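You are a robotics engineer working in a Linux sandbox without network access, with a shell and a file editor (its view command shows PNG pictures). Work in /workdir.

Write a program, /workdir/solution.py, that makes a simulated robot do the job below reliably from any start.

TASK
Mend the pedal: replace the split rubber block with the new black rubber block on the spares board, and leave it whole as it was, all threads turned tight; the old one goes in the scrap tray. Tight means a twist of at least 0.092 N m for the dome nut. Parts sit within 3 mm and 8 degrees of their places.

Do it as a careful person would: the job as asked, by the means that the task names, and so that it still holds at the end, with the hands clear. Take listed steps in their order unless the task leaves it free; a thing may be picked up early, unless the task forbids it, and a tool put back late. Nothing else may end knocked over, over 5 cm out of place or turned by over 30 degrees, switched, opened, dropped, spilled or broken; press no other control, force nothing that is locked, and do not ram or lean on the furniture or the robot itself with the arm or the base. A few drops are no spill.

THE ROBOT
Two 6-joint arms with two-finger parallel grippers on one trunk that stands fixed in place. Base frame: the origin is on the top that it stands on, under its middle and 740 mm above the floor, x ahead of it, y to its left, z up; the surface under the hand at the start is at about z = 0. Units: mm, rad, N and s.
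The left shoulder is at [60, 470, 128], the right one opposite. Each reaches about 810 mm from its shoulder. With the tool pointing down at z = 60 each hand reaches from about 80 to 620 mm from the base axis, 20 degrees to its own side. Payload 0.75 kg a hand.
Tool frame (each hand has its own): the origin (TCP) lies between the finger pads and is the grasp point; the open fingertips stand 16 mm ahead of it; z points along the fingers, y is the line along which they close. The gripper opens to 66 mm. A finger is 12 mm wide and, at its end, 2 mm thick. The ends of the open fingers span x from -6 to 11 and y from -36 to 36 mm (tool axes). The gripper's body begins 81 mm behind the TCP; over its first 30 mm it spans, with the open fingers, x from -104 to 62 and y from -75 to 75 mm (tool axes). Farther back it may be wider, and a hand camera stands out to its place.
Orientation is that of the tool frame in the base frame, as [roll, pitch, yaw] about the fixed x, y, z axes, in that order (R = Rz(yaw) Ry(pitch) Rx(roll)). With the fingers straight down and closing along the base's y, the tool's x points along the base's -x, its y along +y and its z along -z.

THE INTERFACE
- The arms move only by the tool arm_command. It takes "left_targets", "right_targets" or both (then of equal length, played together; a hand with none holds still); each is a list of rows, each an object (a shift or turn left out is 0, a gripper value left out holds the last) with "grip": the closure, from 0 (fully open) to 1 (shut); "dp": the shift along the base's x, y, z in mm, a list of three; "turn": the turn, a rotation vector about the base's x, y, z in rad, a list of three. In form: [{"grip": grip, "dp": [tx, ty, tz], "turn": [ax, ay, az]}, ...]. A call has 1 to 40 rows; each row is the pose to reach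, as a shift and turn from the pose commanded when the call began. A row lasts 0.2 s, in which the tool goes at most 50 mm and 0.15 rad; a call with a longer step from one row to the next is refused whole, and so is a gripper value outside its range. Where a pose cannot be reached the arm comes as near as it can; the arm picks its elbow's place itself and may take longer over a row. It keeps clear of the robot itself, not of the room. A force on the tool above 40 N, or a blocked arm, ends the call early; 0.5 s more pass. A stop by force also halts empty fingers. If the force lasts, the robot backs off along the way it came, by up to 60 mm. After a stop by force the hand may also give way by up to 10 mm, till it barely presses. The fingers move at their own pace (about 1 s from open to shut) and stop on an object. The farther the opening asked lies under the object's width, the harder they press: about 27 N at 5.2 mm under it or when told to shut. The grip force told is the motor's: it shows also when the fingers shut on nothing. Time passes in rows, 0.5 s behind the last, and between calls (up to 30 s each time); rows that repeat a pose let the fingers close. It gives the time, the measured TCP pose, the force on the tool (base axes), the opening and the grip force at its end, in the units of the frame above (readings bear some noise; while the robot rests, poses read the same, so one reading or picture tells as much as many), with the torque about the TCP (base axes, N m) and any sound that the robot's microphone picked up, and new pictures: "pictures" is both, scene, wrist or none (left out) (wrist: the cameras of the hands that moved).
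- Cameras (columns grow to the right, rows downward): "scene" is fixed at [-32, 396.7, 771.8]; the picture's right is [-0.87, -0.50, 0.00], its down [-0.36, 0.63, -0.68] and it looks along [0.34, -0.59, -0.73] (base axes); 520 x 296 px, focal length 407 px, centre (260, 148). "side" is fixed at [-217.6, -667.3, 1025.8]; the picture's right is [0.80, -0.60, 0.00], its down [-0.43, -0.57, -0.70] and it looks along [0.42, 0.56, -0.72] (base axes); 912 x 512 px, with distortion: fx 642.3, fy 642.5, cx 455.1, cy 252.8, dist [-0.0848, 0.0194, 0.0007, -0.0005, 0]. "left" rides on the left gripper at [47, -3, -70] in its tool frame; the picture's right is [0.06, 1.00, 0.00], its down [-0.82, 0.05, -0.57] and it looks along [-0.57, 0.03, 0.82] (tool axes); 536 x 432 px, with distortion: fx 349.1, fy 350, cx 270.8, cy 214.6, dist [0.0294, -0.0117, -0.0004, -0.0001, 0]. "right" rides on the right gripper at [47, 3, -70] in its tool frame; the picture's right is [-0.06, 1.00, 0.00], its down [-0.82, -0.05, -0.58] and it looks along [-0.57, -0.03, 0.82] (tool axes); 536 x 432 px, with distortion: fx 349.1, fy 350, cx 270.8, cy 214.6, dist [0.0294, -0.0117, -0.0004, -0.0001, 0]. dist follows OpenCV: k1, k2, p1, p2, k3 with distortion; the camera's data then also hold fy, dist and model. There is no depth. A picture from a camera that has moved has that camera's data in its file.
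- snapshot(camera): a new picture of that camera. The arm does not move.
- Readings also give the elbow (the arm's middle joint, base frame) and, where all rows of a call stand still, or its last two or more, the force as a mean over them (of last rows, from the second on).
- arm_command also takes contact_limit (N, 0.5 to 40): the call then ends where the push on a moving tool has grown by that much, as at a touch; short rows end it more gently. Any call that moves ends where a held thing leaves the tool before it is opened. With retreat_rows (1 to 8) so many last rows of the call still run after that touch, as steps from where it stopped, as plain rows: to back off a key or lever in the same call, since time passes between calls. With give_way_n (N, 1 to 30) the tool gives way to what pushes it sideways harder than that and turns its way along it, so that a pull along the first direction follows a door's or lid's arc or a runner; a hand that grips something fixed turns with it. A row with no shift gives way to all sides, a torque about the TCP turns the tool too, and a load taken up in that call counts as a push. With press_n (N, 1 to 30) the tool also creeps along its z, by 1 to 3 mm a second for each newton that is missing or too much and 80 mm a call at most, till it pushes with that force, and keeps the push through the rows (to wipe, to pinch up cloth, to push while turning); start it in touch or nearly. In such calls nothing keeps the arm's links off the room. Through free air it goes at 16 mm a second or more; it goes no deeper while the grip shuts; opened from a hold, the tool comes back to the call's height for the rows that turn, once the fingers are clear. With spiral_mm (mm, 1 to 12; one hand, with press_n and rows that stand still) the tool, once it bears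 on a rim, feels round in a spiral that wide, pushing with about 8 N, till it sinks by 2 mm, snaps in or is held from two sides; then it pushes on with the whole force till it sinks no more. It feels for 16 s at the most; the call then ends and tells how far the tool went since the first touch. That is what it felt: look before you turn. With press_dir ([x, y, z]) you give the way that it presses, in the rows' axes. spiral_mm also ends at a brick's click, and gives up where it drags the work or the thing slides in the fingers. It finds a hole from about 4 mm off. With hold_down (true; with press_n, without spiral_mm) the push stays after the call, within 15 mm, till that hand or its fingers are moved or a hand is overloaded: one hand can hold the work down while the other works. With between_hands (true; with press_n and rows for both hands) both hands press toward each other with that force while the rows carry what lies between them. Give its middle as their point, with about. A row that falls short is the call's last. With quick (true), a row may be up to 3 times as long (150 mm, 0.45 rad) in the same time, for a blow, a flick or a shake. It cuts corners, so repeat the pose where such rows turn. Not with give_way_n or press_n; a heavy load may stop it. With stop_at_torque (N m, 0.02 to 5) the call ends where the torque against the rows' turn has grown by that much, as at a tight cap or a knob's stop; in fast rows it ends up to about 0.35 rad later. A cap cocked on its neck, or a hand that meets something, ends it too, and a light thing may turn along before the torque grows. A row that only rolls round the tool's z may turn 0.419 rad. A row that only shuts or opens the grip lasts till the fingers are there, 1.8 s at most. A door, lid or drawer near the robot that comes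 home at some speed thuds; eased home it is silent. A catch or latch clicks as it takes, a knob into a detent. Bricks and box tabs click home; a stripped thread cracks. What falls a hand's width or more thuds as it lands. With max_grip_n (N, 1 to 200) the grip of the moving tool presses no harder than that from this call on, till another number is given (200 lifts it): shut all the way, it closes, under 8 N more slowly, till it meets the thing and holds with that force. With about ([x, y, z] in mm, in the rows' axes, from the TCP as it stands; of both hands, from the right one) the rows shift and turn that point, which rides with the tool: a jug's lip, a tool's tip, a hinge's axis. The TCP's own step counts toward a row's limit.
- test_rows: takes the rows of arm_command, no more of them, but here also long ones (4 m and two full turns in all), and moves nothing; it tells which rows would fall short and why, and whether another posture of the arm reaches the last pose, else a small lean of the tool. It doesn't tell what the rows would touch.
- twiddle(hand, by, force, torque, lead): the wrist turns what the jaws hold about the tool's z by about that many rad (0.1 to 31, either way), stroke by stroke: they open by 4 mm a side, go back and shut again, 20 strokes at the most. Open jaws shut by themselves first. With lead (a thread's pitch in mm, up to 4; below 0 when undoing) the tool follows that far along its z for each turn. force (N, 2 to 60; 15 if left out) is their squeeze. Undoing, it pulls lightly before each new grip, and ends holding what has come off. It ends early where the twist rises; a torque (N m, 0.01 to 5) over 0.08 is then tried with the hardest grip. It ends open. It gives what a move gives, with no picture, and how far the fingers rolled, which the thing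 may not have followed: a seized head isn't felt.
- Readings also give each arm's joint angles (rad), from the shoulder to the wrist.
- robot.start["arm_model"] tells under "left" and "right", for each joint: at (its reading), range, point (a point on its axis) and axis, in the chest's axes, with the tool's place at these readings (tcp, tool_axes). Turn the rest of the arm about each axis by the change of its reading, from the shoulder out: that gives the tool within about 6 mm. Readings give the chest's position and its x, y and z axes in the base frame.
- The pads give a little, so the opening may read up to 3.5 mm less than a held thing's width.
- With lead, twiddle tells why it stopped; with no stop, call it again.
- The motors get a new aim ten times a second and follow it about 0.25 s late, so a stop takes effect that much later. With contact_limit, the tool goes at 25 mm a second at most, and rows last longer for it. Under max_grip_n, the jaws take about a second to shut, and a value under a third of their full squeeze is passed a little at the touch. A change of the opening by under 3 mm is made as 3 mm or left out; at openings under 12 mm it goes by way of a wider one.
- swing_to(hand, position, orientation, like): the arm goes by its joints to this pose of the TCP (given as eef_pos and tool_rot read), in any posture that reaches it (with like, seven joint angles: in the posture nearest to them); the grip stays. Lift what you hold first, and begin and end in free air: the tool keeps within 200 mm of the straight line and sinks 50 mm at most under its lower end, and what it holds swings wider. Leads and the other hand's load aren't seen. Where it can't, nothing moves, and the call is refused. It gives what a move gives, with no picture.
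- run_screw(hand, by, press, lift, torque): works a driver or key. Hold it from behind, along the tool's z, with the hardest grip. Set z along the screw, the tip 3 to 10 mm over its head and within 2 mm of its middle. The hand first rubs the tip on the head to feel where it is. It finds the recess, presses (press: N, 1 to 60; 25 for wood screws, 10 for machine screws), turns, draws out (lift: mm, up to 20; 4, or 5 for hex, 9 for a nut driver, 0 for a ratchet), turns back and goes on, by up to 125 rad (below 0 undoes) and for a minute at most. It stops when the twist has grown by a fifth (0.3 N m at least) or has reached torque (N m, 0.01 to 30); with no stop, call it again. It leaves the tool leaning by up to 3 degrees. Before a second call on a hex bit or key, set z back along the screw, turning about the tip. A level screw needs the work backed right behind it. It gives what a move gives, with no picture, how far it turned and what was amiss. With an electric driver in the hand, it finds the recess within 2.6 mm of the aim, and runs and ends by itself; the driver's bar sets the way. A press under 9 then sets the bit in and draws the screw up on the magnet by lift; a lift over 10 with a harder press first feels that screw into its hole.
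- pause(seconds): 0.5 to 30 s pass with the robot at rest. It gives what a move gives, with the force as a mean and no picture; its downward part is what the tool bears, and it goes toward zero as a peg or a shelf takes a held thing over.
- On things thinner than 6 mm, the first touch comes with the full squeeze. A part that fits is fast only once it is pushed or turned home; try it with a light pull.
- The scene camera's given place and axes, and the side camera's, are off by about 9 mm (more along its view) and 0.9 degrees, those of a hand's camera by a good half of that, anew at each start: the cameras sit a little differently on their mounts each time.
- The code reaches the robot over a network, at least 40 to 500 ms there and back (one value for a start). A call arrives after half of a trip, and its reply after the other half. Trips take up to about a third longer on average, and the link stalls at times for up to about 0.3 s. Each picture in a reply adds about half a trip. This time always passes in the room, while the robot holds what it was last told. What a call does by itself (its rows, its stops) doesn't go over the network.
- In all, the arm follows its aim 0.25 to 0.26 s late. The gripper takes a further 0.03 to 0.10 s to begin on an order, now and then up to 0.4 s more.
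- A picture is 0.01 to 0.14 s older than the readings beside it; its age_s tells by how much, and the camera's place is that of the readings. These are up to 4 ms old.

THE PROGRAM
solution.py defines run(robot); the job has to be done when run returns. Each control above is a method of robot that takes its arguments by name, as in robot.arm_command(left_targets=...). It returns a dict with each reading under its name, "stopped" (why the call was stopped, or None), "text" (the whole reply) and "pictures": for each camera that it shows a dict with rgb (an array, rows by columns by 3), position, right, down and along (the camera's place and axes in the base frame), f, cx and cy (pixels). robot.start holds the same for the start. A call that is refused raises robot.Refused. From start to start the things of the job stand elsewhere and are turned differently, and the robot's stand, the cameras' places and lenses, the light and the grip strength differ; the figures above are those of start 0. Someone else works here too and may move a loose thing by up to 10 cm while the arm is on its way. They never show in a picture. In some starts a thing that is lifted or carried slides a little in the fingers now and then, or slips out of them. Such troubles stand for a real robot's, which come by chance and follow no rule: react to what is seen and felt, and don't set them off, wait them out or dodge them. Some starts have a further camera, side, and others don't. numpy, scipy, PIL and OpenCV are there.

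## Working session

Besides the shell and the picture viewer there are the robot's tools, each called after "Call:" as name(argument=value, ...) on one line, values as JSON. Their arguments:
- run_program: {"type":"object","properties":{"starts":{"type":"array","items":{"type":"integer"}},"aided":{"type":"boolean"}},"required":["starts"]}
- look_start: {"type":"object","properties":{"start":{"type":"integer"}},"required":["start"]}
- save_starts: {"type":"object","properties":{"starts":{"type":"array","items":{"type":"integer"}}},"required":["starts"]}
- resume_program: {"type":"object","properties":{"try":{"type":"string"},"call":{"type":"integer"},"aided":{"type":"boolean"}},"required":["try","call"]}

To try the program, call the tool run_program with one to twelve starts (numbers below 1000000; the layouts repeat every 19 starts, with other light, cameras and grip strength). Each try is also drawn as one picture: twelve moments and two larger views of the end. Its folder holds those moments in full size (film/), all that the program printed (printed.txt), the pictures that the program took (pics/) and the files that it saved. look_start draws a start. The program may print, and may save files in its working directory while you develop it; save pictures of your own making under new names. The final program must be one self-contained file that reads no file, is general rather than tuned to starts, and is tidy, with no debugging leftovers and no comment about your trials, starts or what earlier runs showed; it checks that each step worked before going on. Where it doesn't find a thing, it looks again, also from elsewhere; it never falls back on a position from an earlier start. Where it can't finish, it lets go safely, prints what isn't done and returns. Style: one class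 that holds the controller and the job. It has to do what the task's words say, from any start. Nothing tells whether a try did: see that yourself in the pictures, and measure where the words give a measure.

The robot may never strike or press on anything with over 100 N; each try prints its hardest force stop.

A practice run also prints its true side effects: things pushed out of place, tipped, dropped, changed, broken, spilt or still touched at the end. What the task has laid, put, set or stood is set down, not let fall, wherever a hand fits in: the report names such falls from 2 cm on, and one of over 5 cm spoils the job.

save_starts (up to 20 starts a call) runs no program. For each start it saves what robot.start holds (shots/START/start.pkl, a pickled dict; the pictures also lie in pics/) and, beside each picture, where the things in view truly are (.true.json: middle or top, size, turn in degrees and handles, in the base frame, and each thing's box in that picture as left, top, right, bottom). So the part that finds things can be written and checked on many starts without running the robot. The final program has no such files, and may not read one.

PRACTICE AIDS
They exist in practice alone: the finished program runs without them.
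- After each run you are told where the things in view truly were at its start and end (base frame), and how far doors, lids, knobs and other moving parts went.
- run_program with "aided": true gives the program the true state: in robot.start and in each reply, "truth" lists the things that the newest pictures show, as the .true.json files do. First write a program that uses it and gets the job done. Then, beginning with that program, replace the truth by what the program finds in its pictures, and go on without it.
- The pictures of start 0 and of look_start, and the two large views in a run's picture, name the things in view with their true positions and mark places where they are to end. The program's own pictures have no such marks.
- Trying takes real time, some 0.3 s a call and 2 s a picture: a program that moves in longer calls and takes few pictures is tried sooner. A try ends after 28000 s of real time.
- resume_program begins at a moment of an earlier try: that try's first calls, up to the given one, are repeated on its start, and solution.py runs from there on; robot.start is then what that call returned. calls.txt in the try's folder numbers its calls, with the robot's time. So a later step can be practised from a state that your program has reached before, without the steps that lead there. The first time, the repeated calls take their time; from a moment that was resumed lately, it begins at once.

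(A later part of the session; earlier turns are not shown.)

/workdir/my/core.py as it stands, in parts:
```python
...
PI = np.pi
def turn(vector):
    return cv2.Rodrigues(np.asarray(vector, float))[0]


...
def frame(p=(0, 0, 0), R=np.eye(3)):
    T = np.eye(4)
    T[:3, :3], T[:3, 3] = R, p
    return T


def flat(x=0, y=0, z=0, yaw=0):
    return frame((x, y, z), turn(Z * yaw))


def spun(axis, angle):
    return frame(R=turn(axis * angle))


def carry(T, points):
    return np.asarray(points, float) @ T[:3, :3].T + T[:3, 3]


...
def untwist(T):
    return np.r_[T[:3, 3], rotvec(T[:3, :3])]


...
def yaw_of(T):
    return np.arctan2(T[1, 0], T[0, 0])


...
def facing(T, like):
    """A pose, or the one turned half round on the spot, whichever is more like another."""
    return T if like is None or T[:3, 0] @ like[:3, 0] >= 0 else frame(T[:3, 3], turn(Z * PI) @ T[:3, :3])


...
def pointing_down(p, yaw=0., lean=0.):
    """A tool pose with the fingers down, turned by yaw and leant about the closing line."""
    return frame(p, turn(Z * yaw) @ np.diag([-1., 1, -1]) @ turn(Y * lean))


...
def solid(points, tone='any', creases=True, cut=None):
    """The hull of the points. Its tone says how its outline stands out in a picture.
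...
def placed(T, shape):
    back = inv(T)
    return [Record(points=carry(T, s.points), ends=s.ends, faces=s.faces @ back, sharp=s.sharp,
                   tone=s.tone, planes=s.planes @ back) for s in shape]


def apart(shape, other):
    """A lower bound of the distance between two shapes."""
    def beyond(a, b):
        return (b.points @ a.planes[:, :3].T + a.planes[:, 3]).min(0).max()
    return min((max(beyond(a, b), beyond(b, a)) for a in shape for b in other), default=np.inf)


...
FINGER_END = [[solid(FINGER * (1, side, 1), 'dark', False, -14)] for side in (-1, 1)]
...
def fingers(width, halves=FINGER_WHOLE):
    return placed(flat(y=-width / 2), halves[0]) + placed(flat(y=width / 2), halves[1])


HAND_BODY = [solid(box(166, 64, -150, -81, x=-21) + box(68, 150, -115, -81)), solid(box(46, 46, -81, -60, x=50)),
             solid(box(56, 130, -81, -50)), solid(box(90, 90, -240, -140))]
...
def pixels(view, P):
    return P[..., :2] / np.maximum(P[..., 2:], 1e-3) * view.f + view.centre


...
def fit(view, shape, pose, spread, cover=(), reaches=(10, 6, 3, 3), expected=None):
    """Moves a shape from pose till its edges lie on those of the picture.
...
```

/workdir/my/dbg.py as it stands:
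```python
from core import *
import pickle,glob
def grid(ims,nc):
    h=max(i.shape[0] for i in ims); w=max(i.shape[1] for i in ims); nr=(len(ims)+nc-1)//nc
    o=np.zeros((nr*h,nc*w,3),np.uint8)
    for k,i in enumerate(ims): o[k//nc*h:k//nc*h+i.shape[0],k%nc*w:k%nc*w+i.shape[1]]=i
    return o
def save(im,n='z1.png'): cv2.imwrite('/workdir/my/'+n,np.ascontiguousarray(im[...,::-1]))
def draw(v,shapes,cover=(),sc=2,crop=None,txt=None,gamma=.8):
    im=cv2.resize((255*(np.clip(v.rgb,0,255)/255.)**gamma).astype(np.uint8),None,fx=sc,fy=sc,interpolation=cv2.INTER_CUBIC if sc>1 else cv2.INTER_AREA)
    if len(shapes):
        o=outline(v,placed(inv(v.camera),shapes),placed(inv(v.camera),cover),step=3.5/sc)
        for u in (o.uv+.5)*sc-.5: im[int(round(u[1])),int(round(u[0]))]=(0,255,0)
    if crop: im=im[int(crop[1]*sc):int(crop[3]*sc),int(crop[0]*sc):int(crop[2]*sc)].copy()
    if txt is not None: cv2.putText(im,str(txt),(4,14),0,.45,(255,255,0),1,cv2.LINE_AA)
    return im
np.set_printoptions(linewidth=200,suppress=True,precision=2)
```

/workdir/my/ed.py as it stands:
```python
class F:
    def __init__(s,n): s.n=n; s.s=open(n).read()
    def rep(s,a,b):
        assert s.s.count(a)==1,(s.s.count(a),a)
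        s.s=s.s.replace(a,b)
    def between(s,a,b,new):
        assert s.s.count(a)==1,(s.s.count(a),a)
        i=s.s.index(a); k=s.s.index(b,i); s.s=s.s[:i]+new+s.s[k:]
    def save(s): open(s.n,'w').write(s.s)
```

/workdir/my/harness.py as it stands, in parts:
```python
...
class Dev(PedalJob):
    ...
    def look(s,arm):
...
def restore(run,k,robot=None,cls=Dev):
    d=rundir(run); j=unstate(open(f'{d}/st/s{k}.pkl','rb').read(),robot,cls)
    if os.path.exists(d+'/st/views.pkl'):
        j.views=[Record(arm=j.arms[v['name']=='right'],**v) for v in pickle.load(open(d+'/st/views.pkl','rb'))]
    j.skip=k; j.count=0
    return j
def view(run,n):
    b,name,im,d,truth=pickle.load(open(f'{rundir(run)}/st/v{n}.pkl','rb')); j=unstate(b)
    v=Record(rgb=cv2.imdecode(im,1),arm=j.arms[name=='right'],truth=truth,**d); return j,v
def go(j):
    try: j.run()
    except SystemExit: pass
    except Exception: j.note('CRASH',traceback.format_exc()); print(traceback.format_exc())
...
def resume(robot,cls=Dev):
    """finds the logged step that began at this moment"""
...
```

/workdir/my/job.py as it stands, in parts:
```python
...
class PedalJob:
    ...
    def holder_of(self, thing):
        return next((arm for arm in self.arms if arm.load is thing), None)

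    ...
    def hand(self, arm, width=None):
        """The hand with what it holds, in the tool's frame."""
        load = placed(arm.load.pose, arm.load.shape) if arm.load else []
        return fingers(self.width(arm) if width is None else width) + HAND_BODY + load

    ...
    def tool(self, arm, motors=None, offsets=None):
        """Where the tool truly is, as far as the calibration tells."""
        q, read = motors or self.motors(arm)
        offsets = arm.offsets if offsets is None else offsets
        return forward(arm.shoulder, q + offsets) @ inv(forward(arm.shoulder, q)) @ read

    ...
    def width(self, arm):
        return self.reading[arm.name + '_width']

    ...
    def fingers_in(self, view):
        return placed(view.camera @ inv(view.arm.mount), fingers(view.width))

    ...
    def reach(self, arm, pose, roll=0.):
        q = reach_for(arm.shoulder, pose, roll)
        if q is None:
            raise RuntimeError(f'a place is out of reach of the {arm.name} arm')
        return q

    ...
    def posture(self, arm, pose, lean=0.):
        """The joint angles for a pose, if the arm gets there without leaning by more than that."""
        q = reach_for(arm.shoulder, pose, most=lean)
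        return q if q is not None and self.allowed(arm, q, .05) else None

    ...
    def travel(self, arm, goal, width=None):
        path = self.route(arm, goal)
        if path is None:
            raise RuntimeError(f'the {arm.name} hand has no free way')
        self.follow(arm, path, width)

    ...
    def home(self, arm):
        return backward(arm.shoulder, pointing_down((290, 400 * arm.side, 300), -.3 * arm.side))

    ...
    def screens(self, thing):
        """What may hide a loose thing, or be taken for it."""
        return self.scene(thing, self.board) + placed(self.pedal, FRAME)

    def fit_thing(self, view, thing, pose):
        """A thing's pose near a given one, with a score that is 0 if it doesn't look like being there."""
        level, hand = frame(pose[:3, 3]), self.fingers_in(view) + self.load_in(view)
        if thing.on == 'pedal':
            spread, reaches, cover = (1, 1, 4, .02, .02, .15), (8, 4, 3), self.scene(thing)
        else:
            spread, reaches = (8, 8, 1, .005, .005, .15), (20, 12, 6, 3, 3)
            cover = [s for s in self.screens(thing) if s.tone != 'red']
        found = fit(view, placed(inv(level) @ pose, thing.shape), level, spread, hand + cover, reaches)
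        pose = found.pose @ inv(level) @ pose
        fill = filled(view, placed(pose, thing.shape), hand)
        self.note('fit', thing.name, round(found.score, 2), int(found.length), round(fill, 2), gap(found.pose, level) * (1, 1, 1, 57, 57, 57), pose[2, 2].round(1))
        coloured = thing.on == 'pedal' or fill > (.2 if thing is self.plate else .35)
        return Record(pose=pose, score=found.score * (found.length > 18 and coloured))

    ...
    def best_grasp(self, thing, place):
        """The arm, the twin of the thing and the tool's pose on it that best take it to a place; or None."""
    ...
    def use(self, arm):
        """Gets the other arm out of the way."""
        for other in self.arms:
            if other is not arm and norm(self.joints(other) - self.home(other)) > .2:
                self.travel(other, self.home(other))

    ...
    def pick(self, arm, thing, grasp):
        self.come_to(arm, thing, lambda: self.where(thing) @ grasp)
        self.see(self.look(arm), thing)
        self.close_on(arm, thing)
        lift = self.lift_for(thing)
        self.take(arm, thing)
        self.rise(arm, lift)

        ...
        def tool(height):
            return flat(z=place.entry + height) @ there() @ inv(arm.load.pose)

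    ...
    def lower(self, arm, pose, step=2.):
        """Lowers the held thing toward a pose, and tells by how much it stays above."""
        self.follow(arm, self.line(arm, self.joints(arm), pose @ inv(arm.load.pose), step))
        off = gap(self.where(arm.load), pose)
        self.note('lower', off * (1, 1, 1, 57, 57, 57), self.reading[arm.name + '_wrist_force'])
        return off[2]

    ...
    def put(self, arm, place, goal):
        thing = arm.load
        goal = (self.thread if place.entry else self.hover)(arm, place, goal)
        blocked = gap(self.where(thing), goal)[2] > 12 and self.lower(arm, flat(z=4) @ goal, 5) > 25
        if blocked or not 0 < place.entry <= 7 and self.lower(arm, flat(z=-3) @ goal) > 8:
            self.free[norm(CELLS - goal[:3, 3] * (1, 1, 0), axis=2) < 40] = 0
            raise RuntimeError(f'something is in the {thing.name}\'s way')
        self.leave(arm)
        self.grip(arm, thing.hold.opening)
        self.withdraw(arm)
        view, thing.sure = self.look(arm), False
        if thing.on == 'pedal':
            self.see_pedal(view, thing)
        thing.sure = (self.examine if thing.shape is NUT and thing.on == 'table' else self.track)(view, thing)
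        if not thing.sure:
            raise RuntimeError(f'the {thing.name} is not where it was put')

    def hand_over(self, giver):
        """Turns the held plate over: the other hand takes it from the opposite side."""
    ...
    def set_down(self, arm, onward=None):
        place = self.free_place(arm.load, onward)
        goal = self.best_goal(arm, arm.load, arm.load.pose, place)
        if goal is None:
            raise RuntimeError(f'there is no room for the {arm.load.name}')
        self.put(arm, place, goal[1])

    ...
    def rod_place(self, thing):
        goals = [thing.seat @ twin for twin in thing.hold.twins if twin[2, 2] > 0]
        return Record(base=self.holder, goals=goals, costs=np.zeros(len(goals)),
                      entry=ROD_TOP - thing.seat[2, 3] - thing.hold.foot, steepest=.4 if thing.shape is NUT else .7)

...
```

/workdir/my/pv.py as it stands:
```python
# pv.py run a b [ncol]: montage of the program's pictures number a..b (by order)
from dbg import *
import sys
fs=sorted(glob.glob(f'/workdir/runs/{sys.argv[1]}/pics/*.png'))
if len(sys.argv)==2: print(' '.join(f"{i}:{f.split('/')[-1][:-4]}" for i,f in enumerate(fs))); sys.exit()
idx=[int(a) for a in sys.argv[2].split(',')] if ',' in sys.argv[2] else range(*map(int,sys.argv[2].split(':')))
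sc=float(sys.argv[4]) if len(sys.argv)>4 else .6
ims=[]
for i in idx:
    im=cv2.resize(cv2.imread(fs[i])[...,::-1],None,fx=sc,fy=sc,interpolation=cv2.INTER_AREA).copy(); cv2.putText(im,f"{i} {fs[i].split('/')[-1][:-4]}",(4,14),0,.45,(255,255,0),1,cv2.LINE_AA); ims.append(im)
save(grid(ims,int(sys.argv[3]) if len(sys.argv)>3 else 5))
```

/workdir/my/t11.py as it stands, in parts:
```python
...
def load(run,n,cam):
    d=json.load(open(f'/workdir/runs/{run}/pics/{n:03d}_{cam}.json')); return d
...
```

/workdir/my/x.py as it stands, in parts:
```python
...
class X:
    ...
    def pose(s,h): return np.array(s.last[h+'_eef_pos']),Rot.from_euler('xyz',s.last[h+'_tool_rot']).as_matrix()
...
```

```bash
cd /workdir/runs; for f in $(grep -l "held thing left" */log.txt); do echo "== $f"; awk '/^STEP/{s=$2" "$3" "$4$5} /held thing left/ && /^#/{print s; match($0,/p \[[^]]*\]/); print "  ", $1,$3,$4,substr($0,RSTART,RLENGTH); match($0,/stopped in row [0-9]*/); print "  ",substr($0,RSTART,RLENGTH); w=1} w&&/OFF/{print substr($0,1,100); w=0}' $f | tr '\n' ' '; echo; done; cd ../my; python pv.py 033_start100 | tr ' ' '\n' | wc -l; cat ../runs/033_start10[04]/printed.txt | cut -c1-80
```

```text
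== 008_start4/log.txt
    #166 l r14 p [238.8, 78.2, 150.2]    stopped in row 6 
== 011_start4/log.txt
    #106 l r2 p [239.5, 67.7, 175.8]    stopped in row 2 
== 017_start4/log.txt
    #435 r r5 p [232.5, 1.9, 144.8]    stopped in row 5 
== 023_start2/log.txt
4 take_off ['seconddome    #184 r r15 p [345.4, 11.5, 147.3]    stopped in row 7     OFF second dome nut pedal [435.0, -102.0, 6.0] yaw -22.0 tilt 90 err [  80.5  -98.4 -131.4] 8 put_on ['endplate']    #446 r r24 p [98.3, -137.7, 117.9]    stopped in row 5     OFF end plate table [103.0, -148.0, 6.0] yaw -97.0 tilt 0 err [   4.2   -2.2 -101.8] 
== 028_start36/log.txt
7 put_on ['newblock']    #241 l r20 p [292.1, 127.2, 231.1]    stopped in row 10     OFF new block table [342.0, 43.0, 88.0] yaw -79.0 tilt 0 err [  49.5  -86.7 -114.4] 
== 028_start44/log.txt
10 fasten ['firstdome    #535 r r7 p [222.3, -32.9, 172.3]    stopped in row 4 10 fasten ['firstdome    #645 r r8 p [222.1, -31.5, 170.2]    stopped in row 6 
== 032_start8/log.txt
8 put_on ['endplate']    #272 l r25 p [116.4, 135.3, 132.6]    stopped in row 6     OFF end plate table [120.0, 143.0, 6.0] yaw -91.0 tilt 0 err [  -0.6    1.7 -114.4] 
96
Trouble: the left arm was stopped: stopped in row 7 (left hand): the held thing 
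The second dome nut is tight at about 0.27 N m.
The first dome nut is tight at about 0.20 N m.
The pedal is mended.
Trouble: the left arm was stopped: stopped in row 8 (left hand): the held thing 
Trouble: the left arm was stopped: stopped in row 8 (left hand): the held thing 
The second dome nut is tight at about 0.17 N m.
Trouble: the first dome nut is not where it was put.
Trouble: the first dome nut is not where it was.
The first dome nut is tight at about 0.25 N m.
The pedal is mended.
```

```bash
cd /workdir/my; cat > t35.py <<'E'
from harness import *
import sys,time
for run,k in (('035_start12',8),('037_start17',8),('032_start26',9),):
    j=restore(run,k); j.note=lambda *a:None
    t=j.plate if k==8 else j.nuts[1]
    print(run,t.pose[:3,3],t.pose[2,2],'leaflet',j.leaflet.pose[:2,3],yaw_of(j.leaflet.pose),'pedal',j.pedal[:2,3], 'in pedal frame',(inv(j.pedal)@t.pose)[:3,3])
    scene=j.scene(t)+TABLE; res=[]; t0=time.time()
    for x in ((-40,0,40) if k==8 else (0,)):
        p=carry(t.pose,(x,0,3.4 if k==8 else 7))
        for yaw,lean,tilt in itertools.product(np.arange(0,2*PI,PI/6),(0,.25,-.25,.5,-.5,.7,-.7),(0,.25,-.25,.5,-.5,.75,-.75)):
            T=pointing_down(p,yaw,lean)@spun(X,tilt)@flat(z=-TIP)
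            arms=[a.name for a in j.arms if j.posture(a,T) is not None]
            if arms:
                res.append((round(apart(placed(T,HAND_BODY),scene),1),round(apart(placed(T,fingers(0)),scene[:-1]),1),x,round(yaw,2),lean,tilt,arms))
    res.sort(reverse=True); print(len(res),time.time()-t0,sum(r[0]>5 and r[1]>1 for r in res))
    for r in res[:6]: print('  ',r)
E
python t35.py
```

```text
035_start12 [425.23  11.05   0.15] 0.9999995272739082 leaflet [455.1   70.92] -0.07999999999999963 pedal [335.73  26.  ] in pedal frame [24.33 87.42  0.49]
1114 1.4660594463348389 0
   (np.float64(-5.3), np.float64(4.9), 40, np.float64(4.71), 0.5, -0.25, ['right'])
   (np.float64(-8.1), np.float64(1.0), -40, np.float64(2.62), 0.5, -0.5, ['left'])
   (np.float64(-8.1), np.float64(-5.6), 0, np.float64(5.24), -0.25, 0, ['left'])
   (np.float64(-8.8), np.float64(5.0), -40, np.float64(1.05), 0.5, 0.5, ['left'])
   (np.float64(-9.3), np.float64(7.8), 40, np.float64(3.14), 0.25, 0.5, ['right'])
   (np.float64(-9.4), np.float64(6.5), 40, np.float64(4.19), 0.5, 0, ['right'])
037_start17 [421.43  28.82  -0.39] 0.9999973229332235 leaflet [466.48  13.02] -0.03999999999999959 pedal [346.45  12.2 ] in pedal frame [-1.84 76.78 -0.45]
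1117 1.4628148078918457 1
   (np.float64(8.1), np.float64(9.5), -40, np.float64(5.24), -0.7, 0.25, ['left'])
   (np.float64(4.9), np.float64(-0.1), -40, np.float64(2.62), 0.25, -0.5, ['left'])
   (np.float64(4.6), np.float64(0.6), -40, np.float64(5.76), -0.5, 0.5, ['left'])
   (np.float64(3.2), np.float64(12.7), -40, np.float64(4.71), -0.7, 0, ['left'])
   (np.float64(3.1), np.float64(-4.0), -40, np.float64(4.19), -0.5, -0.25, ['left'])
   (np.float64(3.0), np.float64(12.7), -40, np.float64(1.57), 0.7, 0, ['left'])
032_start26 [153.29  71.08  41.08] -0.00023007778732623857 leaflet [443.58  90.33] 0.2200000000000006 pedal [165.61 112.28] in pedal frame [ 32.87 -27.57  42.29]
537 0.6796953678131104 14
   (np.float64(9.4), np.float64(-3.0), 0, np.float64(1.57), -0.7, -0.5, ['right'])
   (np.float64(8.8), np.float64(1.3), 0, np.float64(1.05), -0.7, -0.5, ['right'])
   (np.float64(8.1), np.float64(4.2), 0, np.float64(0.0), -0.25, -0.75, ['left'])
   (np.float64(8.1), np.float64(2.6), 0, np.float64(0.52), -0.5, -0.5, ['left'])
   (np.float64(7.5), np.float64(5.9), 0, np.float64(5.76), 0.25, -0.75, ['left'])
   (np.float64(6.8), np.float64(1.6), 0, np.float64(1.05), -0.7, -0.25, ['left'])
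```

```bash
cd /workdir/my; cat > /tmp/e.py <<'E'
from ed import F
f=F('job.py')
f.rep("""        pose = found.pose @ inv(level) @ pose
""","""        pose = found.pose @ inv(level) @ pose
        if thing is self.tray:
            pose = flat(*pose[:2, 3], 0, yaw_of(pose))
""")
f.rep("self.lower(arm, flat(z=-3) @ goal) > 8:","self.lower(arm, flat(z=-3) @ goal) > 10:")
f.save()
E
PYTHONPATH=. python /tmp/e.py; cat >> harness.py <<'E'
def lay_upside_down(j):
    t=j.plate; j.step=8
    arm,twin,grasp=j.best_grasp(t,j.rod_place(t)); j.pick(arm,t,grasp)
    keep=t.hold.sides; t.hold.sides=[flat(x=-27,z=9.5)@spun(X,PI),flat(x=27,z=9.5)@spun(Z,PI)@spun(X,PI)]
    try: j.hand_over(arm)
    finally: t.hold.sides=keep
    j.set_down(j.holder_of(t)); t.sure=False; t.pose=flat(*t.pose[:2,3],0,yaw_of(t.pose))
E
cat > ../solution.py <<'E'
import sys; sys.path.insert(0,'/workdir/my')
from harness import *
def run(robot):
    j=resume(robot); j.step=8
    try:
        L,R=j.arms
        j.use(L); j.travel(L,j.home(L))
        j.travel(R,j.reach(R,frame((280,-190,330),np.c_[Z,X,Y]@turn(Y*.4))),66)
        for yaw in (-PI/2,0,PI/2,PI*.95):
            j.travel(L,j.reach(L,pointing_down((280,80,250),yaw)),22 if yaw<=0 else 44); j.look(R)
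        j.travel(L,j.home(L)); j.travel(R,j.home(R))
        lay_upside_down(j)
    except Exception: print(traceback.format_exc()); return
    j.stop=9; go(j)
E
grep "^STEP 8" ../runs/031*/log.txt | cut -c9-
```

```text
031_start12/log.txt:STEP 8 put_on ['end plate'] after call 274 t 498.1
031_start16/log.txt:STEP 8 put_on ['end plate'] after call 270 t 622.5
031_start17/log.txt:STEP 8 put_on ['end plate'] after call 286 t 530.6
031_start19/log.txt:STEP 8 put_on ['end plate'] after call 267 t 510.8
031_start2/log.txt:STEP 8 put_on ['end plate'] after call 274 t 560.9
031_start20/log.txt:STEP 8 put_on ['end plate'] after call 259 t 492.9
031_start27/log.txt:STEP 8 put_on ['end plate'] after call 301 t 592.6
031_start36/log.txt:STEP 8 put_on ['end plate'] after call 260 t 506.6
031_start44/log.txt:STEP 8 put_on ['end plate'] after call 272 t 564.4
031_start8/log.txt:STEP 8 put_on ['end plate'] after call 324 t 682.0
```

Call:
resume_program(try="031_start20", call=259, aided=true)

```text
start 20: the program ran to its end; ended at 711 s after 106 calls; force stops 0; side effects: none; picture: runs/038_start20/film.png
truly, at the start (base frame, mm): pedal holder middle [182.0, 14.0, 67.0], turned -64.0 degrees; black rubber block middle [167.0, 45.0, 88.0], turned -64.0 degrees; black rubber block middle [385.0, 148.0, 33.0], turned -15.0 degrees; pedal end plate middle [182.0, 14.0, 126.0], turned -64.0 degrees; dome nut middle [167.0, 45.0, 132.0], turned -64.0 degrees; dome nut middle [197.0, -16.0, 132.0], turned -64.0 degrees; split rubber block middle [197.0, -16.0, 88.0], turned -64.0 degrees; scrap tray top [272.0, -174.0, 4.0], turned -100.0 degrees; spares board middle [277.0, 220.0, 16.0], turned -85.0 degrees; scrap tray middle [272.0, -174.0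, 15.0], turned -100.0 degrees; pedal leaflet middle [534.0, 38.0, 133.0], turned -93.0 degrees; folded orange t-shirt middle [360.0, 457.0, 31.0], turned -89.0 degrees; folded orange t-shirt middle [368.0, 462.0, 10.0], turned -91.0 degrees
truly, at the end (base frame, mm): pedal holder middle [182.0, 14.0, 67.0], turned -64.0 degrees; black rubber block middle [167.0, 45.0, 88.0], turned -64.0 degrees; black rubber block middle [197.0, -16.0, 88.0], turned -64.0 degrees; pedal end plate middle [183.0, 15.0, 127.0], turned -64.0 degrees; dome nut middle [92.0, 178.0, 8.0], turned -45.0 degrees; dome nut middle [90.0, -182.0, 8.0], turned 0.0 degrees; split rubber block middle [272.0, -172.0, 37.0], turned 125.0 degrees; scrap tray middle [272.0, -174.0, 15.0], turned -100.0 degrees; spares board middle [277.0, 220.0, 16.0], turned -85.0 degrees; folded orange t-shirt middle [360.0, 457.0, 31.0], turned -89.0 degrees; folded orange t-shirt middle [368.0, 462.0, 10.0], turned -91.0 degrees; pedal leaflet middle [534.0, 38.0, 133.0], turned -93.0 degrees; blue shorts middle [622.0, 416.0, 34.0], its own corners (two of the hem, then the upper outer ends) [[573.0, 425.0, 1.0], [580.0, 306.0, 1.0], [688.0, 294.0, 4.0], [714.0, 443.0, 3.0]], the middle of its top edge [642.0, 338.0, 1.0], 18% lying open
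```

```bash
cd /workdir/my; grep -v "^    go " ../runs/038_start20/log.txt | grep "^[^#]\|!!\|snapshot" | sed 's/  */ /g' | cut -c1-150; python pv.py 038_start20 0:20 5
```

```text
 resumed 031_start20 8 0.4000000000000341
#263 snapshot {'camera': 'right'}
#265 snapshot {'camera': 'right'}
#267 snapshot {'camera': 'right'}
#270 snapshot {'camera': 'right'}
#275 snapshot {'camera': 'left'}
 fit end plate 0.65 197 0.89 [ 0.13 -0.24 0.08 -0.14 0.06 0.19] 1.0
#278 snapshot {'camera': 'left'}
 fit end plate 0.7 237 0.89 [ 0.01 0.15 0.46 -0.07 0.03 -0.08] 1.0
#283 snapshot {'camera': 'left'}
 fit end plate 0.65 286 0.88 [-0.18 -0.16 -0.2 0.09 -0.17 0.29] 1.0
#289 snapshot {'camera': 'left'}
 truth end plate arm [241.0, 0.0, 299.0] yaw 114.0 tilt 89 err [-8. -2.8 -0.5]
 load 0.65 249 [ 0.45 -0.1 0.63 0.19 -1.29 -0.05]
#292 snapshot {'camera': 'right'}
 truth end plate arm [241.0, -1.0, 300.0] yaw 114.0 tilt 89 err [-8.3 -2. -0.6]
 pass 0.59 235 [-2.66 -1.06 -0.88 -0.21 -0.9 0.53]
#295 snapshot {'camera': 'right'}
 truth end plate arm [242.0, -1.0, 300.0] yaw 113.0 tilt 89 err [-7.4 -1.6 -0.9]
 pass 0.58 265 [-0.07 -0.06 0.73 0.21 0.59 -0.07]
#309 snapshot {'camera': 'right'}
 truth end plate arm [350.0, -3.0, 29.0] yaw 45.0 tilt 179 err [-8. -2.8 -0.8]
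 load 0.47 263 [-0.22 -0.12 0.68 -0.16 -0.82 -0.52]
 hover [-1.96 -0.25 18.52 0.84 -0.49 0.36]
#314 snapshot {'camera': 'right'}
 truth end plate arm [349.0, -4.0, 10.0] yaw 45.0 tilt 180 err [-8.4 -3.7 -0. ]
 load 0.5 263 [-0.07 -0.04 0.2 -0.11 -0.05 0.08]
 hover [-2.5 -0.19 -0.51 -0.32 0.15 -0.17]
 lower [ 2.52 1.11 5.66 0.66 -0.44 0.28] [0.8, 2.2, -0.3]
#318 snapshot {'camera': 'right'}
 OFF end plate table [354.0, -2.0, 6.0] yaw 44.0 tilt 180 err [-8.6 -3.2 -2.2]
 fit end plate 0.54 246 0.91 [-0.44 0.65 -2.53 -0.23 0.25 -0.43] -1.0
STEP 8 put_on ['end plate'] after call 318 t 619.5
#321 snapshot {'camera': 'left'}
 match 0.82 1.02 [364.83 1.54 10.7 ] -1.0
 match 0.79 1.02 [365.12 0.05 0. ] 1.0
 fit end plate 0.4 207 0.88 [ 4.32 -2.06 0.49 -0.08 0.01 -0.63] 1.0
 fit end plate 0.57 242 0.86 [-2.68 0.93 0.73 0.04 0.07 0.14] -1.0
 fit end plate 0.41 207 0.88 [ 1.29 -0.36 0.47 -0.08 0.01 -0.78] 1.0
#323 snapshot {'camera': 'left'}
 fit end plate 0.32 243 0.87 [ 3.66 -1.23 0.77 0. -0.03 0.35] 1.0
 fit end plate 0.55 291 0.86 [-0.05 0.06 0.92 0.14 0.17 -0.06] -1.0
 grasp end plate left [0. 3.14 0. ] [27. -0. -9.7]
#326 snapshot {'camera': 'left'}
 fit end plate 0.54 261 0.91 [-0.11 -0.02 0.05 0.09 -0.11 -0.24] -1.0
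#328 snapshot {'camera': 'left'}
 fit end plate 0.54 295 0.9 [-0.17 0.15 -0.13 0.01 -0.06 -0.1 ] -1.0
#331 snapshot {'camera': 'left'}
 fit end plate 0.51 339 0.91 [-0.01 -0.09 -0.21 -0.03 -0.04 -0.03] -1.0
#338 snapshot {'camera': 'left'}
 truth end plate arm [241.0, -2.0, 274.0] yaw 18.0 tilt 90 err [-8.5 -2.1 -0.3]
 other 0.41 0.42
 load 0.41 312 [ 0.69 -0.14 -2.14 0.01 0.35 -0.68]
#341 snapshot {'camera': 'right'}
 truth end plate arm [242.0, -3.0, 274.0] yaw 21.0 tilt 89 err [-7.7 -4. -1.5]
 pass 0.62 186 [ 0.55 -0.89 -2.35 -1.63 0.58 -0.36]
#343 snapshot {'camera': 'right'}
 truth end plate arm [242.0, -3.0, 275.0] yaw 22.0 tilt 89 err [-7.8 -3.8 -0.6]
 pass 0.62 223 [-0.21 -0.08 0.95 0.17 -0.8 0.15]
#355 snapshot {'camera': 'right'}
 truth end plate arm [183.0, 13.0, 163.0] yaw -64.0 tilt 1 err [-7.2 -3.9 3. ]
 load 0.63 235 [ 0.79 -0.11 -1.39 0.13 0.29 0.21]
 pedal 0.84 88 [-0.5 0.78 -0.1 -0.51 0.09 0.01]
 hover [ 1. -1.47 17.67 0.19 -0.07 -0.16]
#360 snapshot {'camera': 'right'}
 truth end plate arm [182.0, 14.0, 145.0] yaw -64.0 tilt 1 err [-8.1 -3.7 1.8]
 load 0.63 235 [-0.02 0.02 -0.04 0.13 0.05 -0.02]
 pedal 0.84 89 [ 0. 0.16 -0.58 -0.06 -0.03 0.06]
 hover [ 0.44 -0.14 0.12 -0.1 0.02 -0.07]
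 lower [ 0.38 0.48 1.81 0.29 -0.01 0.32] [0.5, 3.3, 1.2]
 lower [ 0.93 -0.01 2.61 0.41 -0.1 -0.42] [1.0, 2.5, 14.1]
#365 snapshot {'camera': 'right'}
 pedal 0.41 356 [-0.04 -1.32 0.32 0.11 -0.22 -0.16]
 fit end plate 0.65 219 0.99 [ 0.72 1.67 -1.26 0.28 0.76 0.18] 1.0
STEP 9 fasten ['second dome nut'] after call 365 t 710.5
```

View /workdir/my/z1.png

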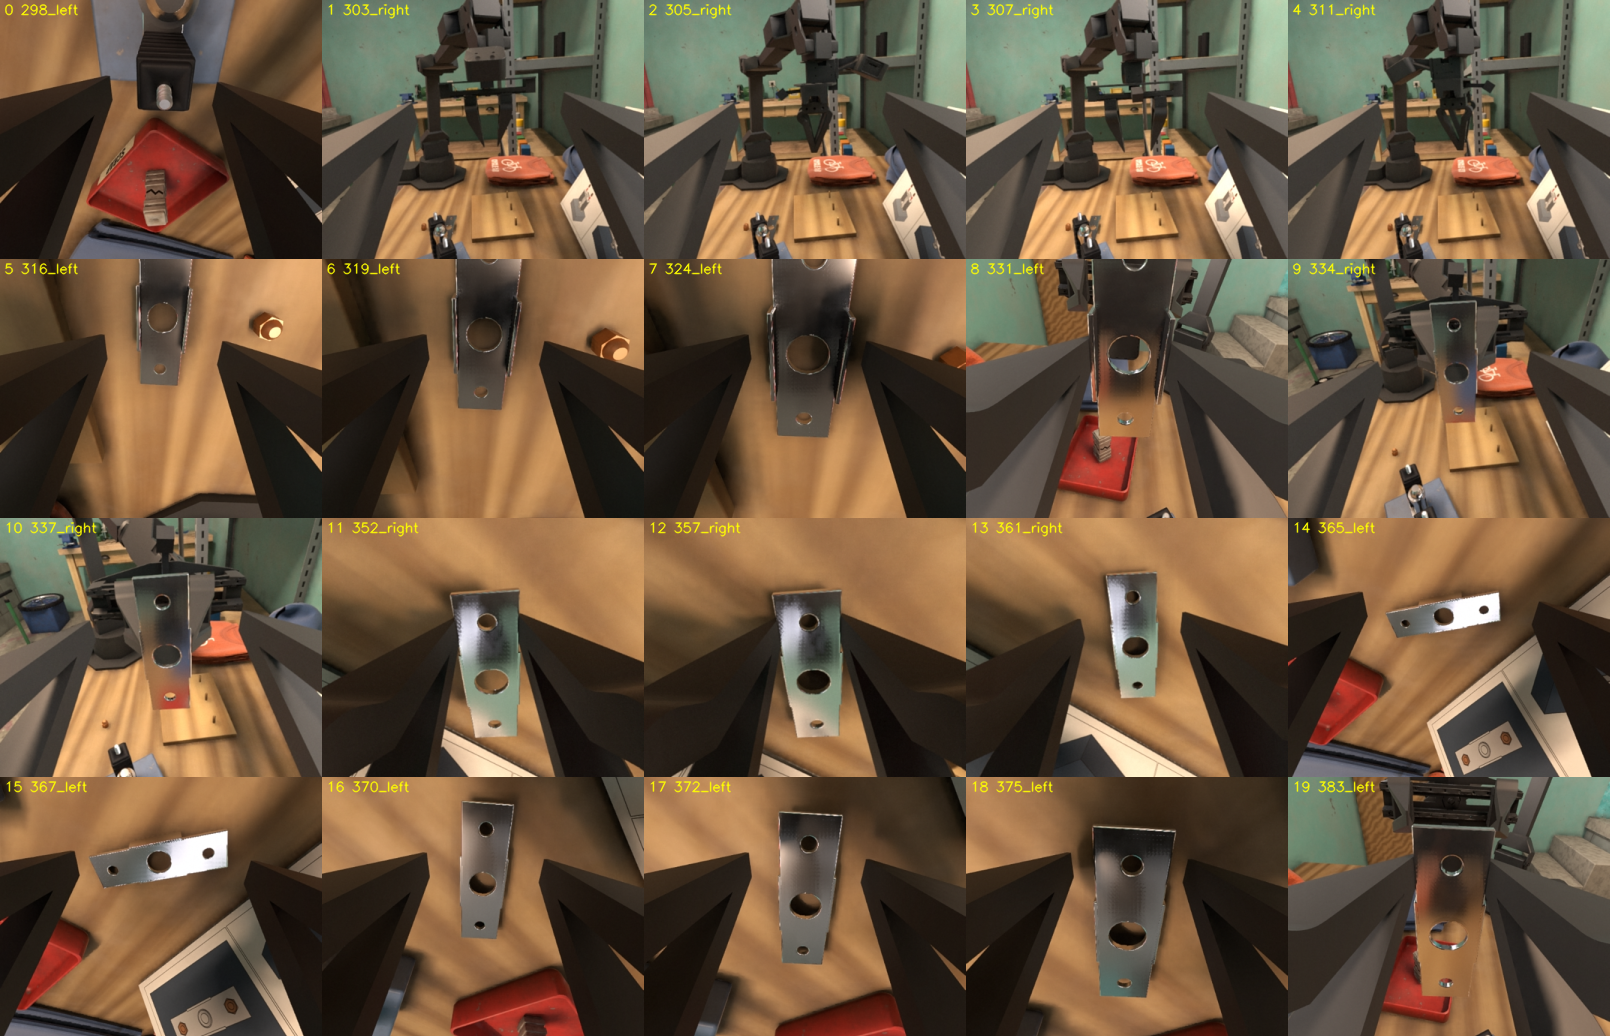

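```bash
cd /workdir/my; cat > t36.py <<'E'
from harness import *
import core,job
ims=[]
for n in (263,265,267,270):
    j,v=view('038_start20',n); L=j.arms[0]
    T=j.tool(L); sh=placed(T,j.hand(L))
    f=fit(v,fingers(j.width(L),FINGER_END),T,(8,8,8,.02,.02,.02),reaches=(12,6,3,3)); print(f.score,untwist(inv(T)@f.pose))
    sh=placed(f.pose,fingers(j.width(L))+HAND_BODY)
    ims.append(draw(v,sh,[],sc=2.4,txt=n,crop=(130,0,440,270),gamma=.5))
save(grid(ims,2))
E
python t36.py
```

```text
0.6416169140315127 [-1.42  2.99 -4.01 -0.   -0.    0.  ]
0.6798908711224769 [-3.15  1.41 -2.89 -0.   -0.   -0.  ]
0.7477584140250715 [ 4.65 -2.95 -5.98  0.    0.    0.  ]
0.7991904619192949 [ 2.22 -2.79 -3.12 -0.    0.01  0.01]
```

View /workdir/my/z1.png

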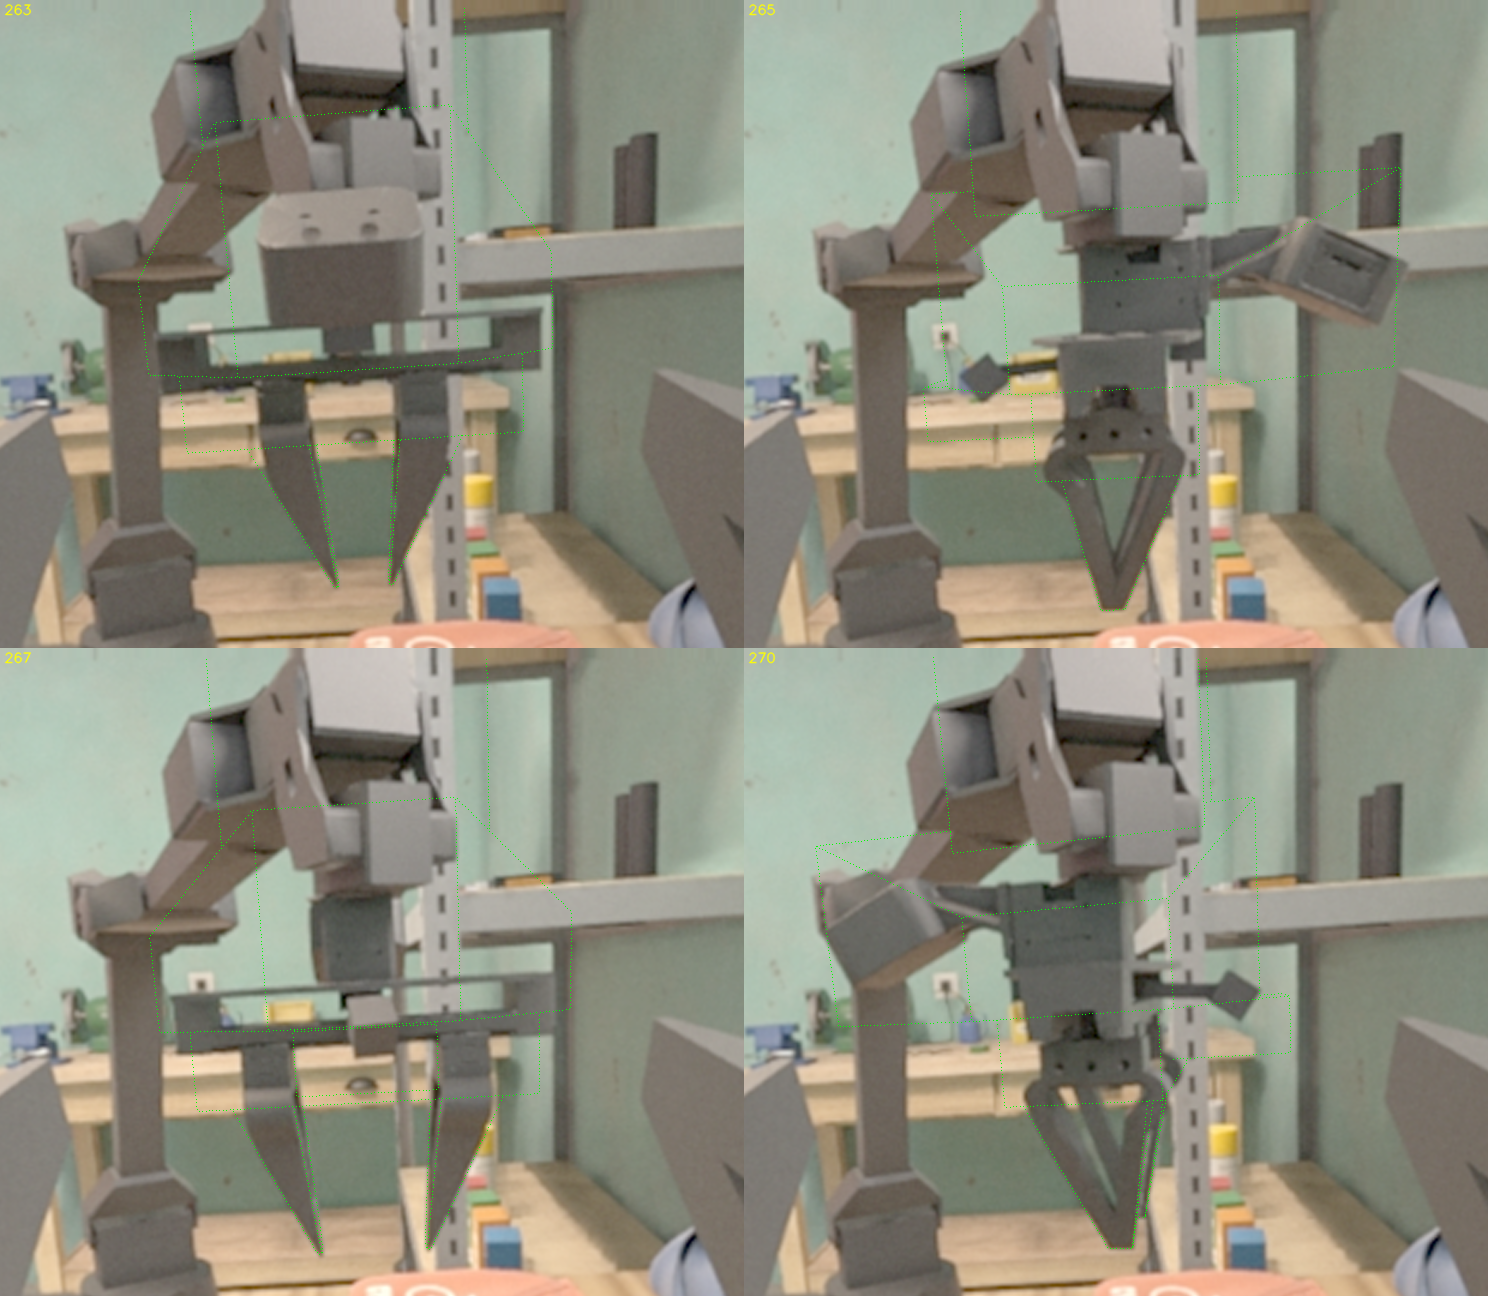

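```bash
cd /workdir/my; cat > t36.py <<'E'
from harness import *
ims=[]
for n,ax in ((267,1),(265,0),(270,0)):
    j,v=view('038_start20',n); L=j.arms[0]
    T=j.tool(L)
    f=fit(v,fingers(j.width(L),FINGER_END),T,(8,8,8,.005,.005,.005),reaches=(12,6,3,3))
    S=2.2; a,z=np.meshgrid(np.arange(-120,120,1/S),np.arange(-240,30,1/S)); P=np.zeros(a.shape+(3,)); P[...,ax]=a; P[...,2]=z
    C=inv(f.pose)@v.camera; print(n,C[:3,3])
    uv=pixels(v,carry(inv(C),P)).astype(np.float32)
    im=cv2.remap((255*(v.rgb/255.)**.55).astype(np.uint8),uv,None,cv2.INTER_CUBIC)
    for k in range(-120,120,20): im[:,int((k+120)*S)]=im[:,int((k+120)*S)]*.6+np.array([0,100,0]); cv2.putText(im,str(k),(int((k+120)*S)+1,im.shape[0]-4),0,.35,(255,255,0))
    for k in range(-240,30,20): im[int((k+240)*S)]=im[int((k+240)*S)]*.6+np.array([0,100,0]); cv2.putText(im,str(k),(1,int((k+240)*S)-2),0,.35,(255,255,0))
    ims.append(im)
save(grid(ims,3))
E
python t36.py
```

```text
267 [343.35   2.23 -98.91]
265 [   3.36 -348.29 -103.04]
270 [ 53.62 349.21 -90.41]
```

View /workdir/my/z1.png

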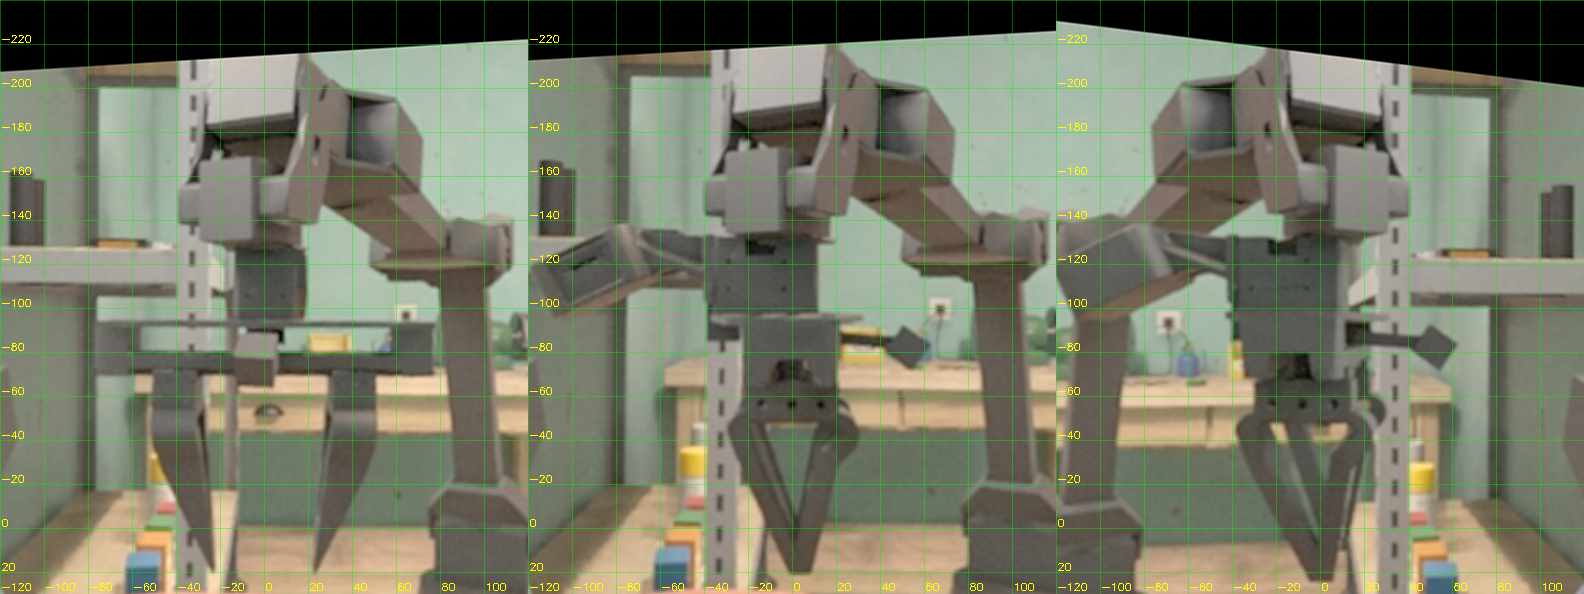

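```bash
cd /workdir/my; cat > t37.py <<'E'
from harness import *
import sys
for d in sorted(glob.glob('/workdir/runs/03[12]*')):
    run=d.split('/')[-1]; j=restore(run,3)
    tr={}
    for f in sorted(glob.glob(d+'/st/v*.pkl'),key=lambda f:int(f.split('/v')[-1][:-4]))[:26]:
        for u in pickle.load(open(f,'rb'))[4] or []: tr[u['name']]=u
    if 'pedal leaflet' not in tr: continue
    u=tr['pedal leaflet']; P=facing(flat(*tr['pedal holder']['centre'][:2],0,np.radians(tr['pedal holder']['yaw'])),j.pedal)
    T=j.pedal@inv(P)@flat(*u['centre'][:2],0,np.radians(u['yaw']+90))@flat(-96.5)
    e=inv(T)@j.leaflet.pose; print(run,u['size'],e[:2,3].round(1),round(57*yaw_of(e),1))
E
python t37.py
```

```text
Traceback (most recent call last):
  File "/workdir/my/t37.py", line 6, in <module>
    for f in sorted(glob.glob(d+'/st/v*.pkl'),key=lambda f:int(f.split('/v')[-1][:-4]))[:26]:
             ~~~~~~^^^^^^^^^^^^^^^^^^^^^^^^^^^^^^^^^^^^^^^^^^^^^^^^^^^^^^^^^^^^^^^^^^^^
  File "/workdir/my/t37.py", line 6, in <lambda>
    for f in sorted(glob.glob(d+'/st/v*.pkl'),key=lambda f:int(f.split('/v')[-1][:-4]))[:26]:
                                                           ~~~^^^^^^^^^^^^^^^^^^^^^^^^
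ValueError: invalid literal for int() with base 10: 'iews'
```

```bash
cd /workdir/my; sed -i "s#/st/v\*.pkl#/st/v[0-9]*.pkl#" t37.py; python t37.py
```

```text
031_start12 [420.0, 193.0, 265.0] [10.2 25.4] -2.6
031_start16 [420.0, 193.0, 265.0] [12.1 25.4] -2.3
031_start17 [420.0, 193.0, 265.0] [10.6  9.9] -1.2
031_start19 [420.0, 193.0, 265.0] [9.3 9.6] -3.2
031_start2 [420.0, 193.0, 265.0] [11.  19.1] -2.5
031_start20 [420.0, 193.0, 265.0] [10.3 15.5] -0.6
031_start27 [420.0, 193.0, 265.0] [10.4 22.5] -2.4
031_start36 [420.0, 193.0, 265.0] [ 9.  11.8] -2.2
031_start44 [420.0, 193.0, 265.0] [10.5 15.7] -0.7
031_start8 [420.0, 193.0, 265.0] [ 9.2 17.7] -2.5
032_start21 [420.0, 193.0, 265.0] [11.3 20.4] -1.3
032_start22 [420.0, 193.0, 265.0] [ 9.  23.3] -2.5
032_start24 [420.0, 193.0, 265.0] [ 10.6 -32.8] -1.3
032_start25 [420.0, 193.0, 265.0] [10.6 20.9] -0.7
032_start26 [420.0, 193.0, 265.0] [9.8 5.1] -3.6
032_start8 [420.0, 193.0, 265.0] [ 9.4 17.7] -2.5
```

```bash
cd /workdir/my; cat > t38.py <<'E'
from harness import *
import sys
SH=[solid(box(193, 420, 0, 1, x=96.5) + box(2, 420, 264, 265, x=96.5))]
for d in sorted(glob.glob('/workdir/runs/03[12]*')):
    run=d.split('/')[-1]; j=restore(run,3)
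    tr={}
    for f in sorted(glob.glob(d+'/st/v[0-9]*.pkl'),key=lambda f:int(f.split('/v')[-1][:-4]))[:26]:
        for u in pickle.load(open(f,'rb'))[4] or []: tr[u['name']]=u
    u=tr['pedal leaflet']; P=facing(flat(*tr['pedal holder']['centre'][:2],0,np.radians(tr['pedal holder']['yaw'])),j.pedal)
    T=j.pedal@inv(P)@flat(*u['centre'][:2],0,np.radians(u['yaw']+90))@flat(-96.5)
    pose=j.leaflet.pose@flat(-10)
    fits=[fit(v,SH,pose,(10,25,.5,.003,.003,.06),j.fingers_in(v)+j.screens(j.leaflet),(24,12,6,3)) for v in j.views]
    fits.sort(key=lambda f:-f.score*f.length)
    print(run,end=' ')
    for f in fits[:4]:
        e=inv(T)@f.pose; print('|',round(f.score,2),int(f.length),e[:2,3].round(),round(57*yaw_of(e),1),end=' ')
    print()
E
python t38.py
```

```text
031_start12 | 0.54 212 [ 2. 15.] -0.0 | 0.73 155 [  4. -10.] 0.0 | 0.71 150 [ 2. -0.] -0.0 | 0.46 195 [ 4. 36.] -0.0 
031_start16 | 0.69 167 [3. 2.] 0.4 | 0.64 149 [ 3. 21.] 0.3 | 0.58 157 [ 3. 11.] 0.4 | 0.4 184 [ 2. 14.] 0.3 
031_start17 | 0.91 551 [2. 2.] 0.4 | 0.76 122 [ 2. 17.] 0.3 | 0.66 138 [ 3. 23.] 0.5 | 0.71 125 [ 3. 16.] 0.4 
031_start19 | 0.93 346 [2. 3.] -0.6 | 0.92 215 [ 3. -1.] -0.4 | 0.77 129 [2. 0.] -0.6 | 0.74 133 [ 2. -0.] -0.5 
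031_start2 | 0.69 258 [ 2. -3.] 0.2 | 0.71 148 [ 2. 41.] 0.4 | 0.64 154 [ 4. 24.] 0.1 | 0.68 145 [ 1. 15.] 0.3 
031_start20 | 0.73 128 [2. 0.] 0.0 | 0.68 137 [ 3. 14.] -0.2 | 0.81 101 [2. 1.] 0.0 | 0.85 87 [3. 5.] -0.2 
031_start27 | 0.63 242 [ 1. 18.] -0.0 | 0.8 160 [2. 4.] -0.1 | 0.63 180 [ 1. -9.] -0.1 | 0.57 173 [ 2. 17.] -0.3 
031_start36 | 0.65 189 [ 4. 26.] 0.2 | 0.95 112 [2. 7.] 0.5 | 0.74 141 [2. 2.] 0.4 | 0.25 410 [ 2. 26.] 0.4 
031_start44 | 0.68 123 [ 4. -1.] 0.4 | 0.6 138 [2. 8.] 0.2 | 0.64 128 [ 2. 15.] 0.3 | 0.71 96 [ 2. -4.] 0.4 
031_start8 | 0.9 332 [1. 3.] -0.1 | 0.64 226 [ 1. 18.] -0.1 | 0.72 168 [1. 2.] -0.1 | 0.49 226 [ 2. 18.] -0.2 
032_start21 | 0.93 277 [ 2. 21.] 0.3 | 0.7 251 [ 2. -3.] 0.2 | 0.95 123 [ 2. 23.] 0.2 | 0.71 161 [ 3. 21.] 0.3 
032_start22 | 0.95 203 [3. 7.] 0.6 | 0.67 152 [ 2. 12.] 0.7 | 0.48 184 [ 7. 16.] -1.0 | 0.71 123 [ 3. 18.] 0.7 
032_start24 | 0.26 544 [  2. -47.] 0.1 | 0.51 182 [  4. -42.] 0.1 | 0.59 154 [  6. -30.] -0.3 | 0.69 128 [ 2. -1.] -0.0 
032_start25 | 0.68 129 [ 4. 14.] 0.3 | 0.58 137 [3. 6.] 0.2 | 0.59 116 [5. 5.] 0.2 | 0.71 97 [ 3. -6.] 0.5 
032_start26 | 0.86 251 [5. 2.] -0.8 | 0.68 171 [ 4. -1.] -0.3 | 0.78 117 [ 3. -0.] -0.7 | 0.8 113 [1. 0.] -0.7 
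032_start8 | 0.91 295 [ 2. -0.] -0.0 | 0.65 224 [ 1. 19.] -0.0 | 0.72 170 [1. 2.] -0.0 | 0.49 229 [ 2. 18.] -0.3 
```

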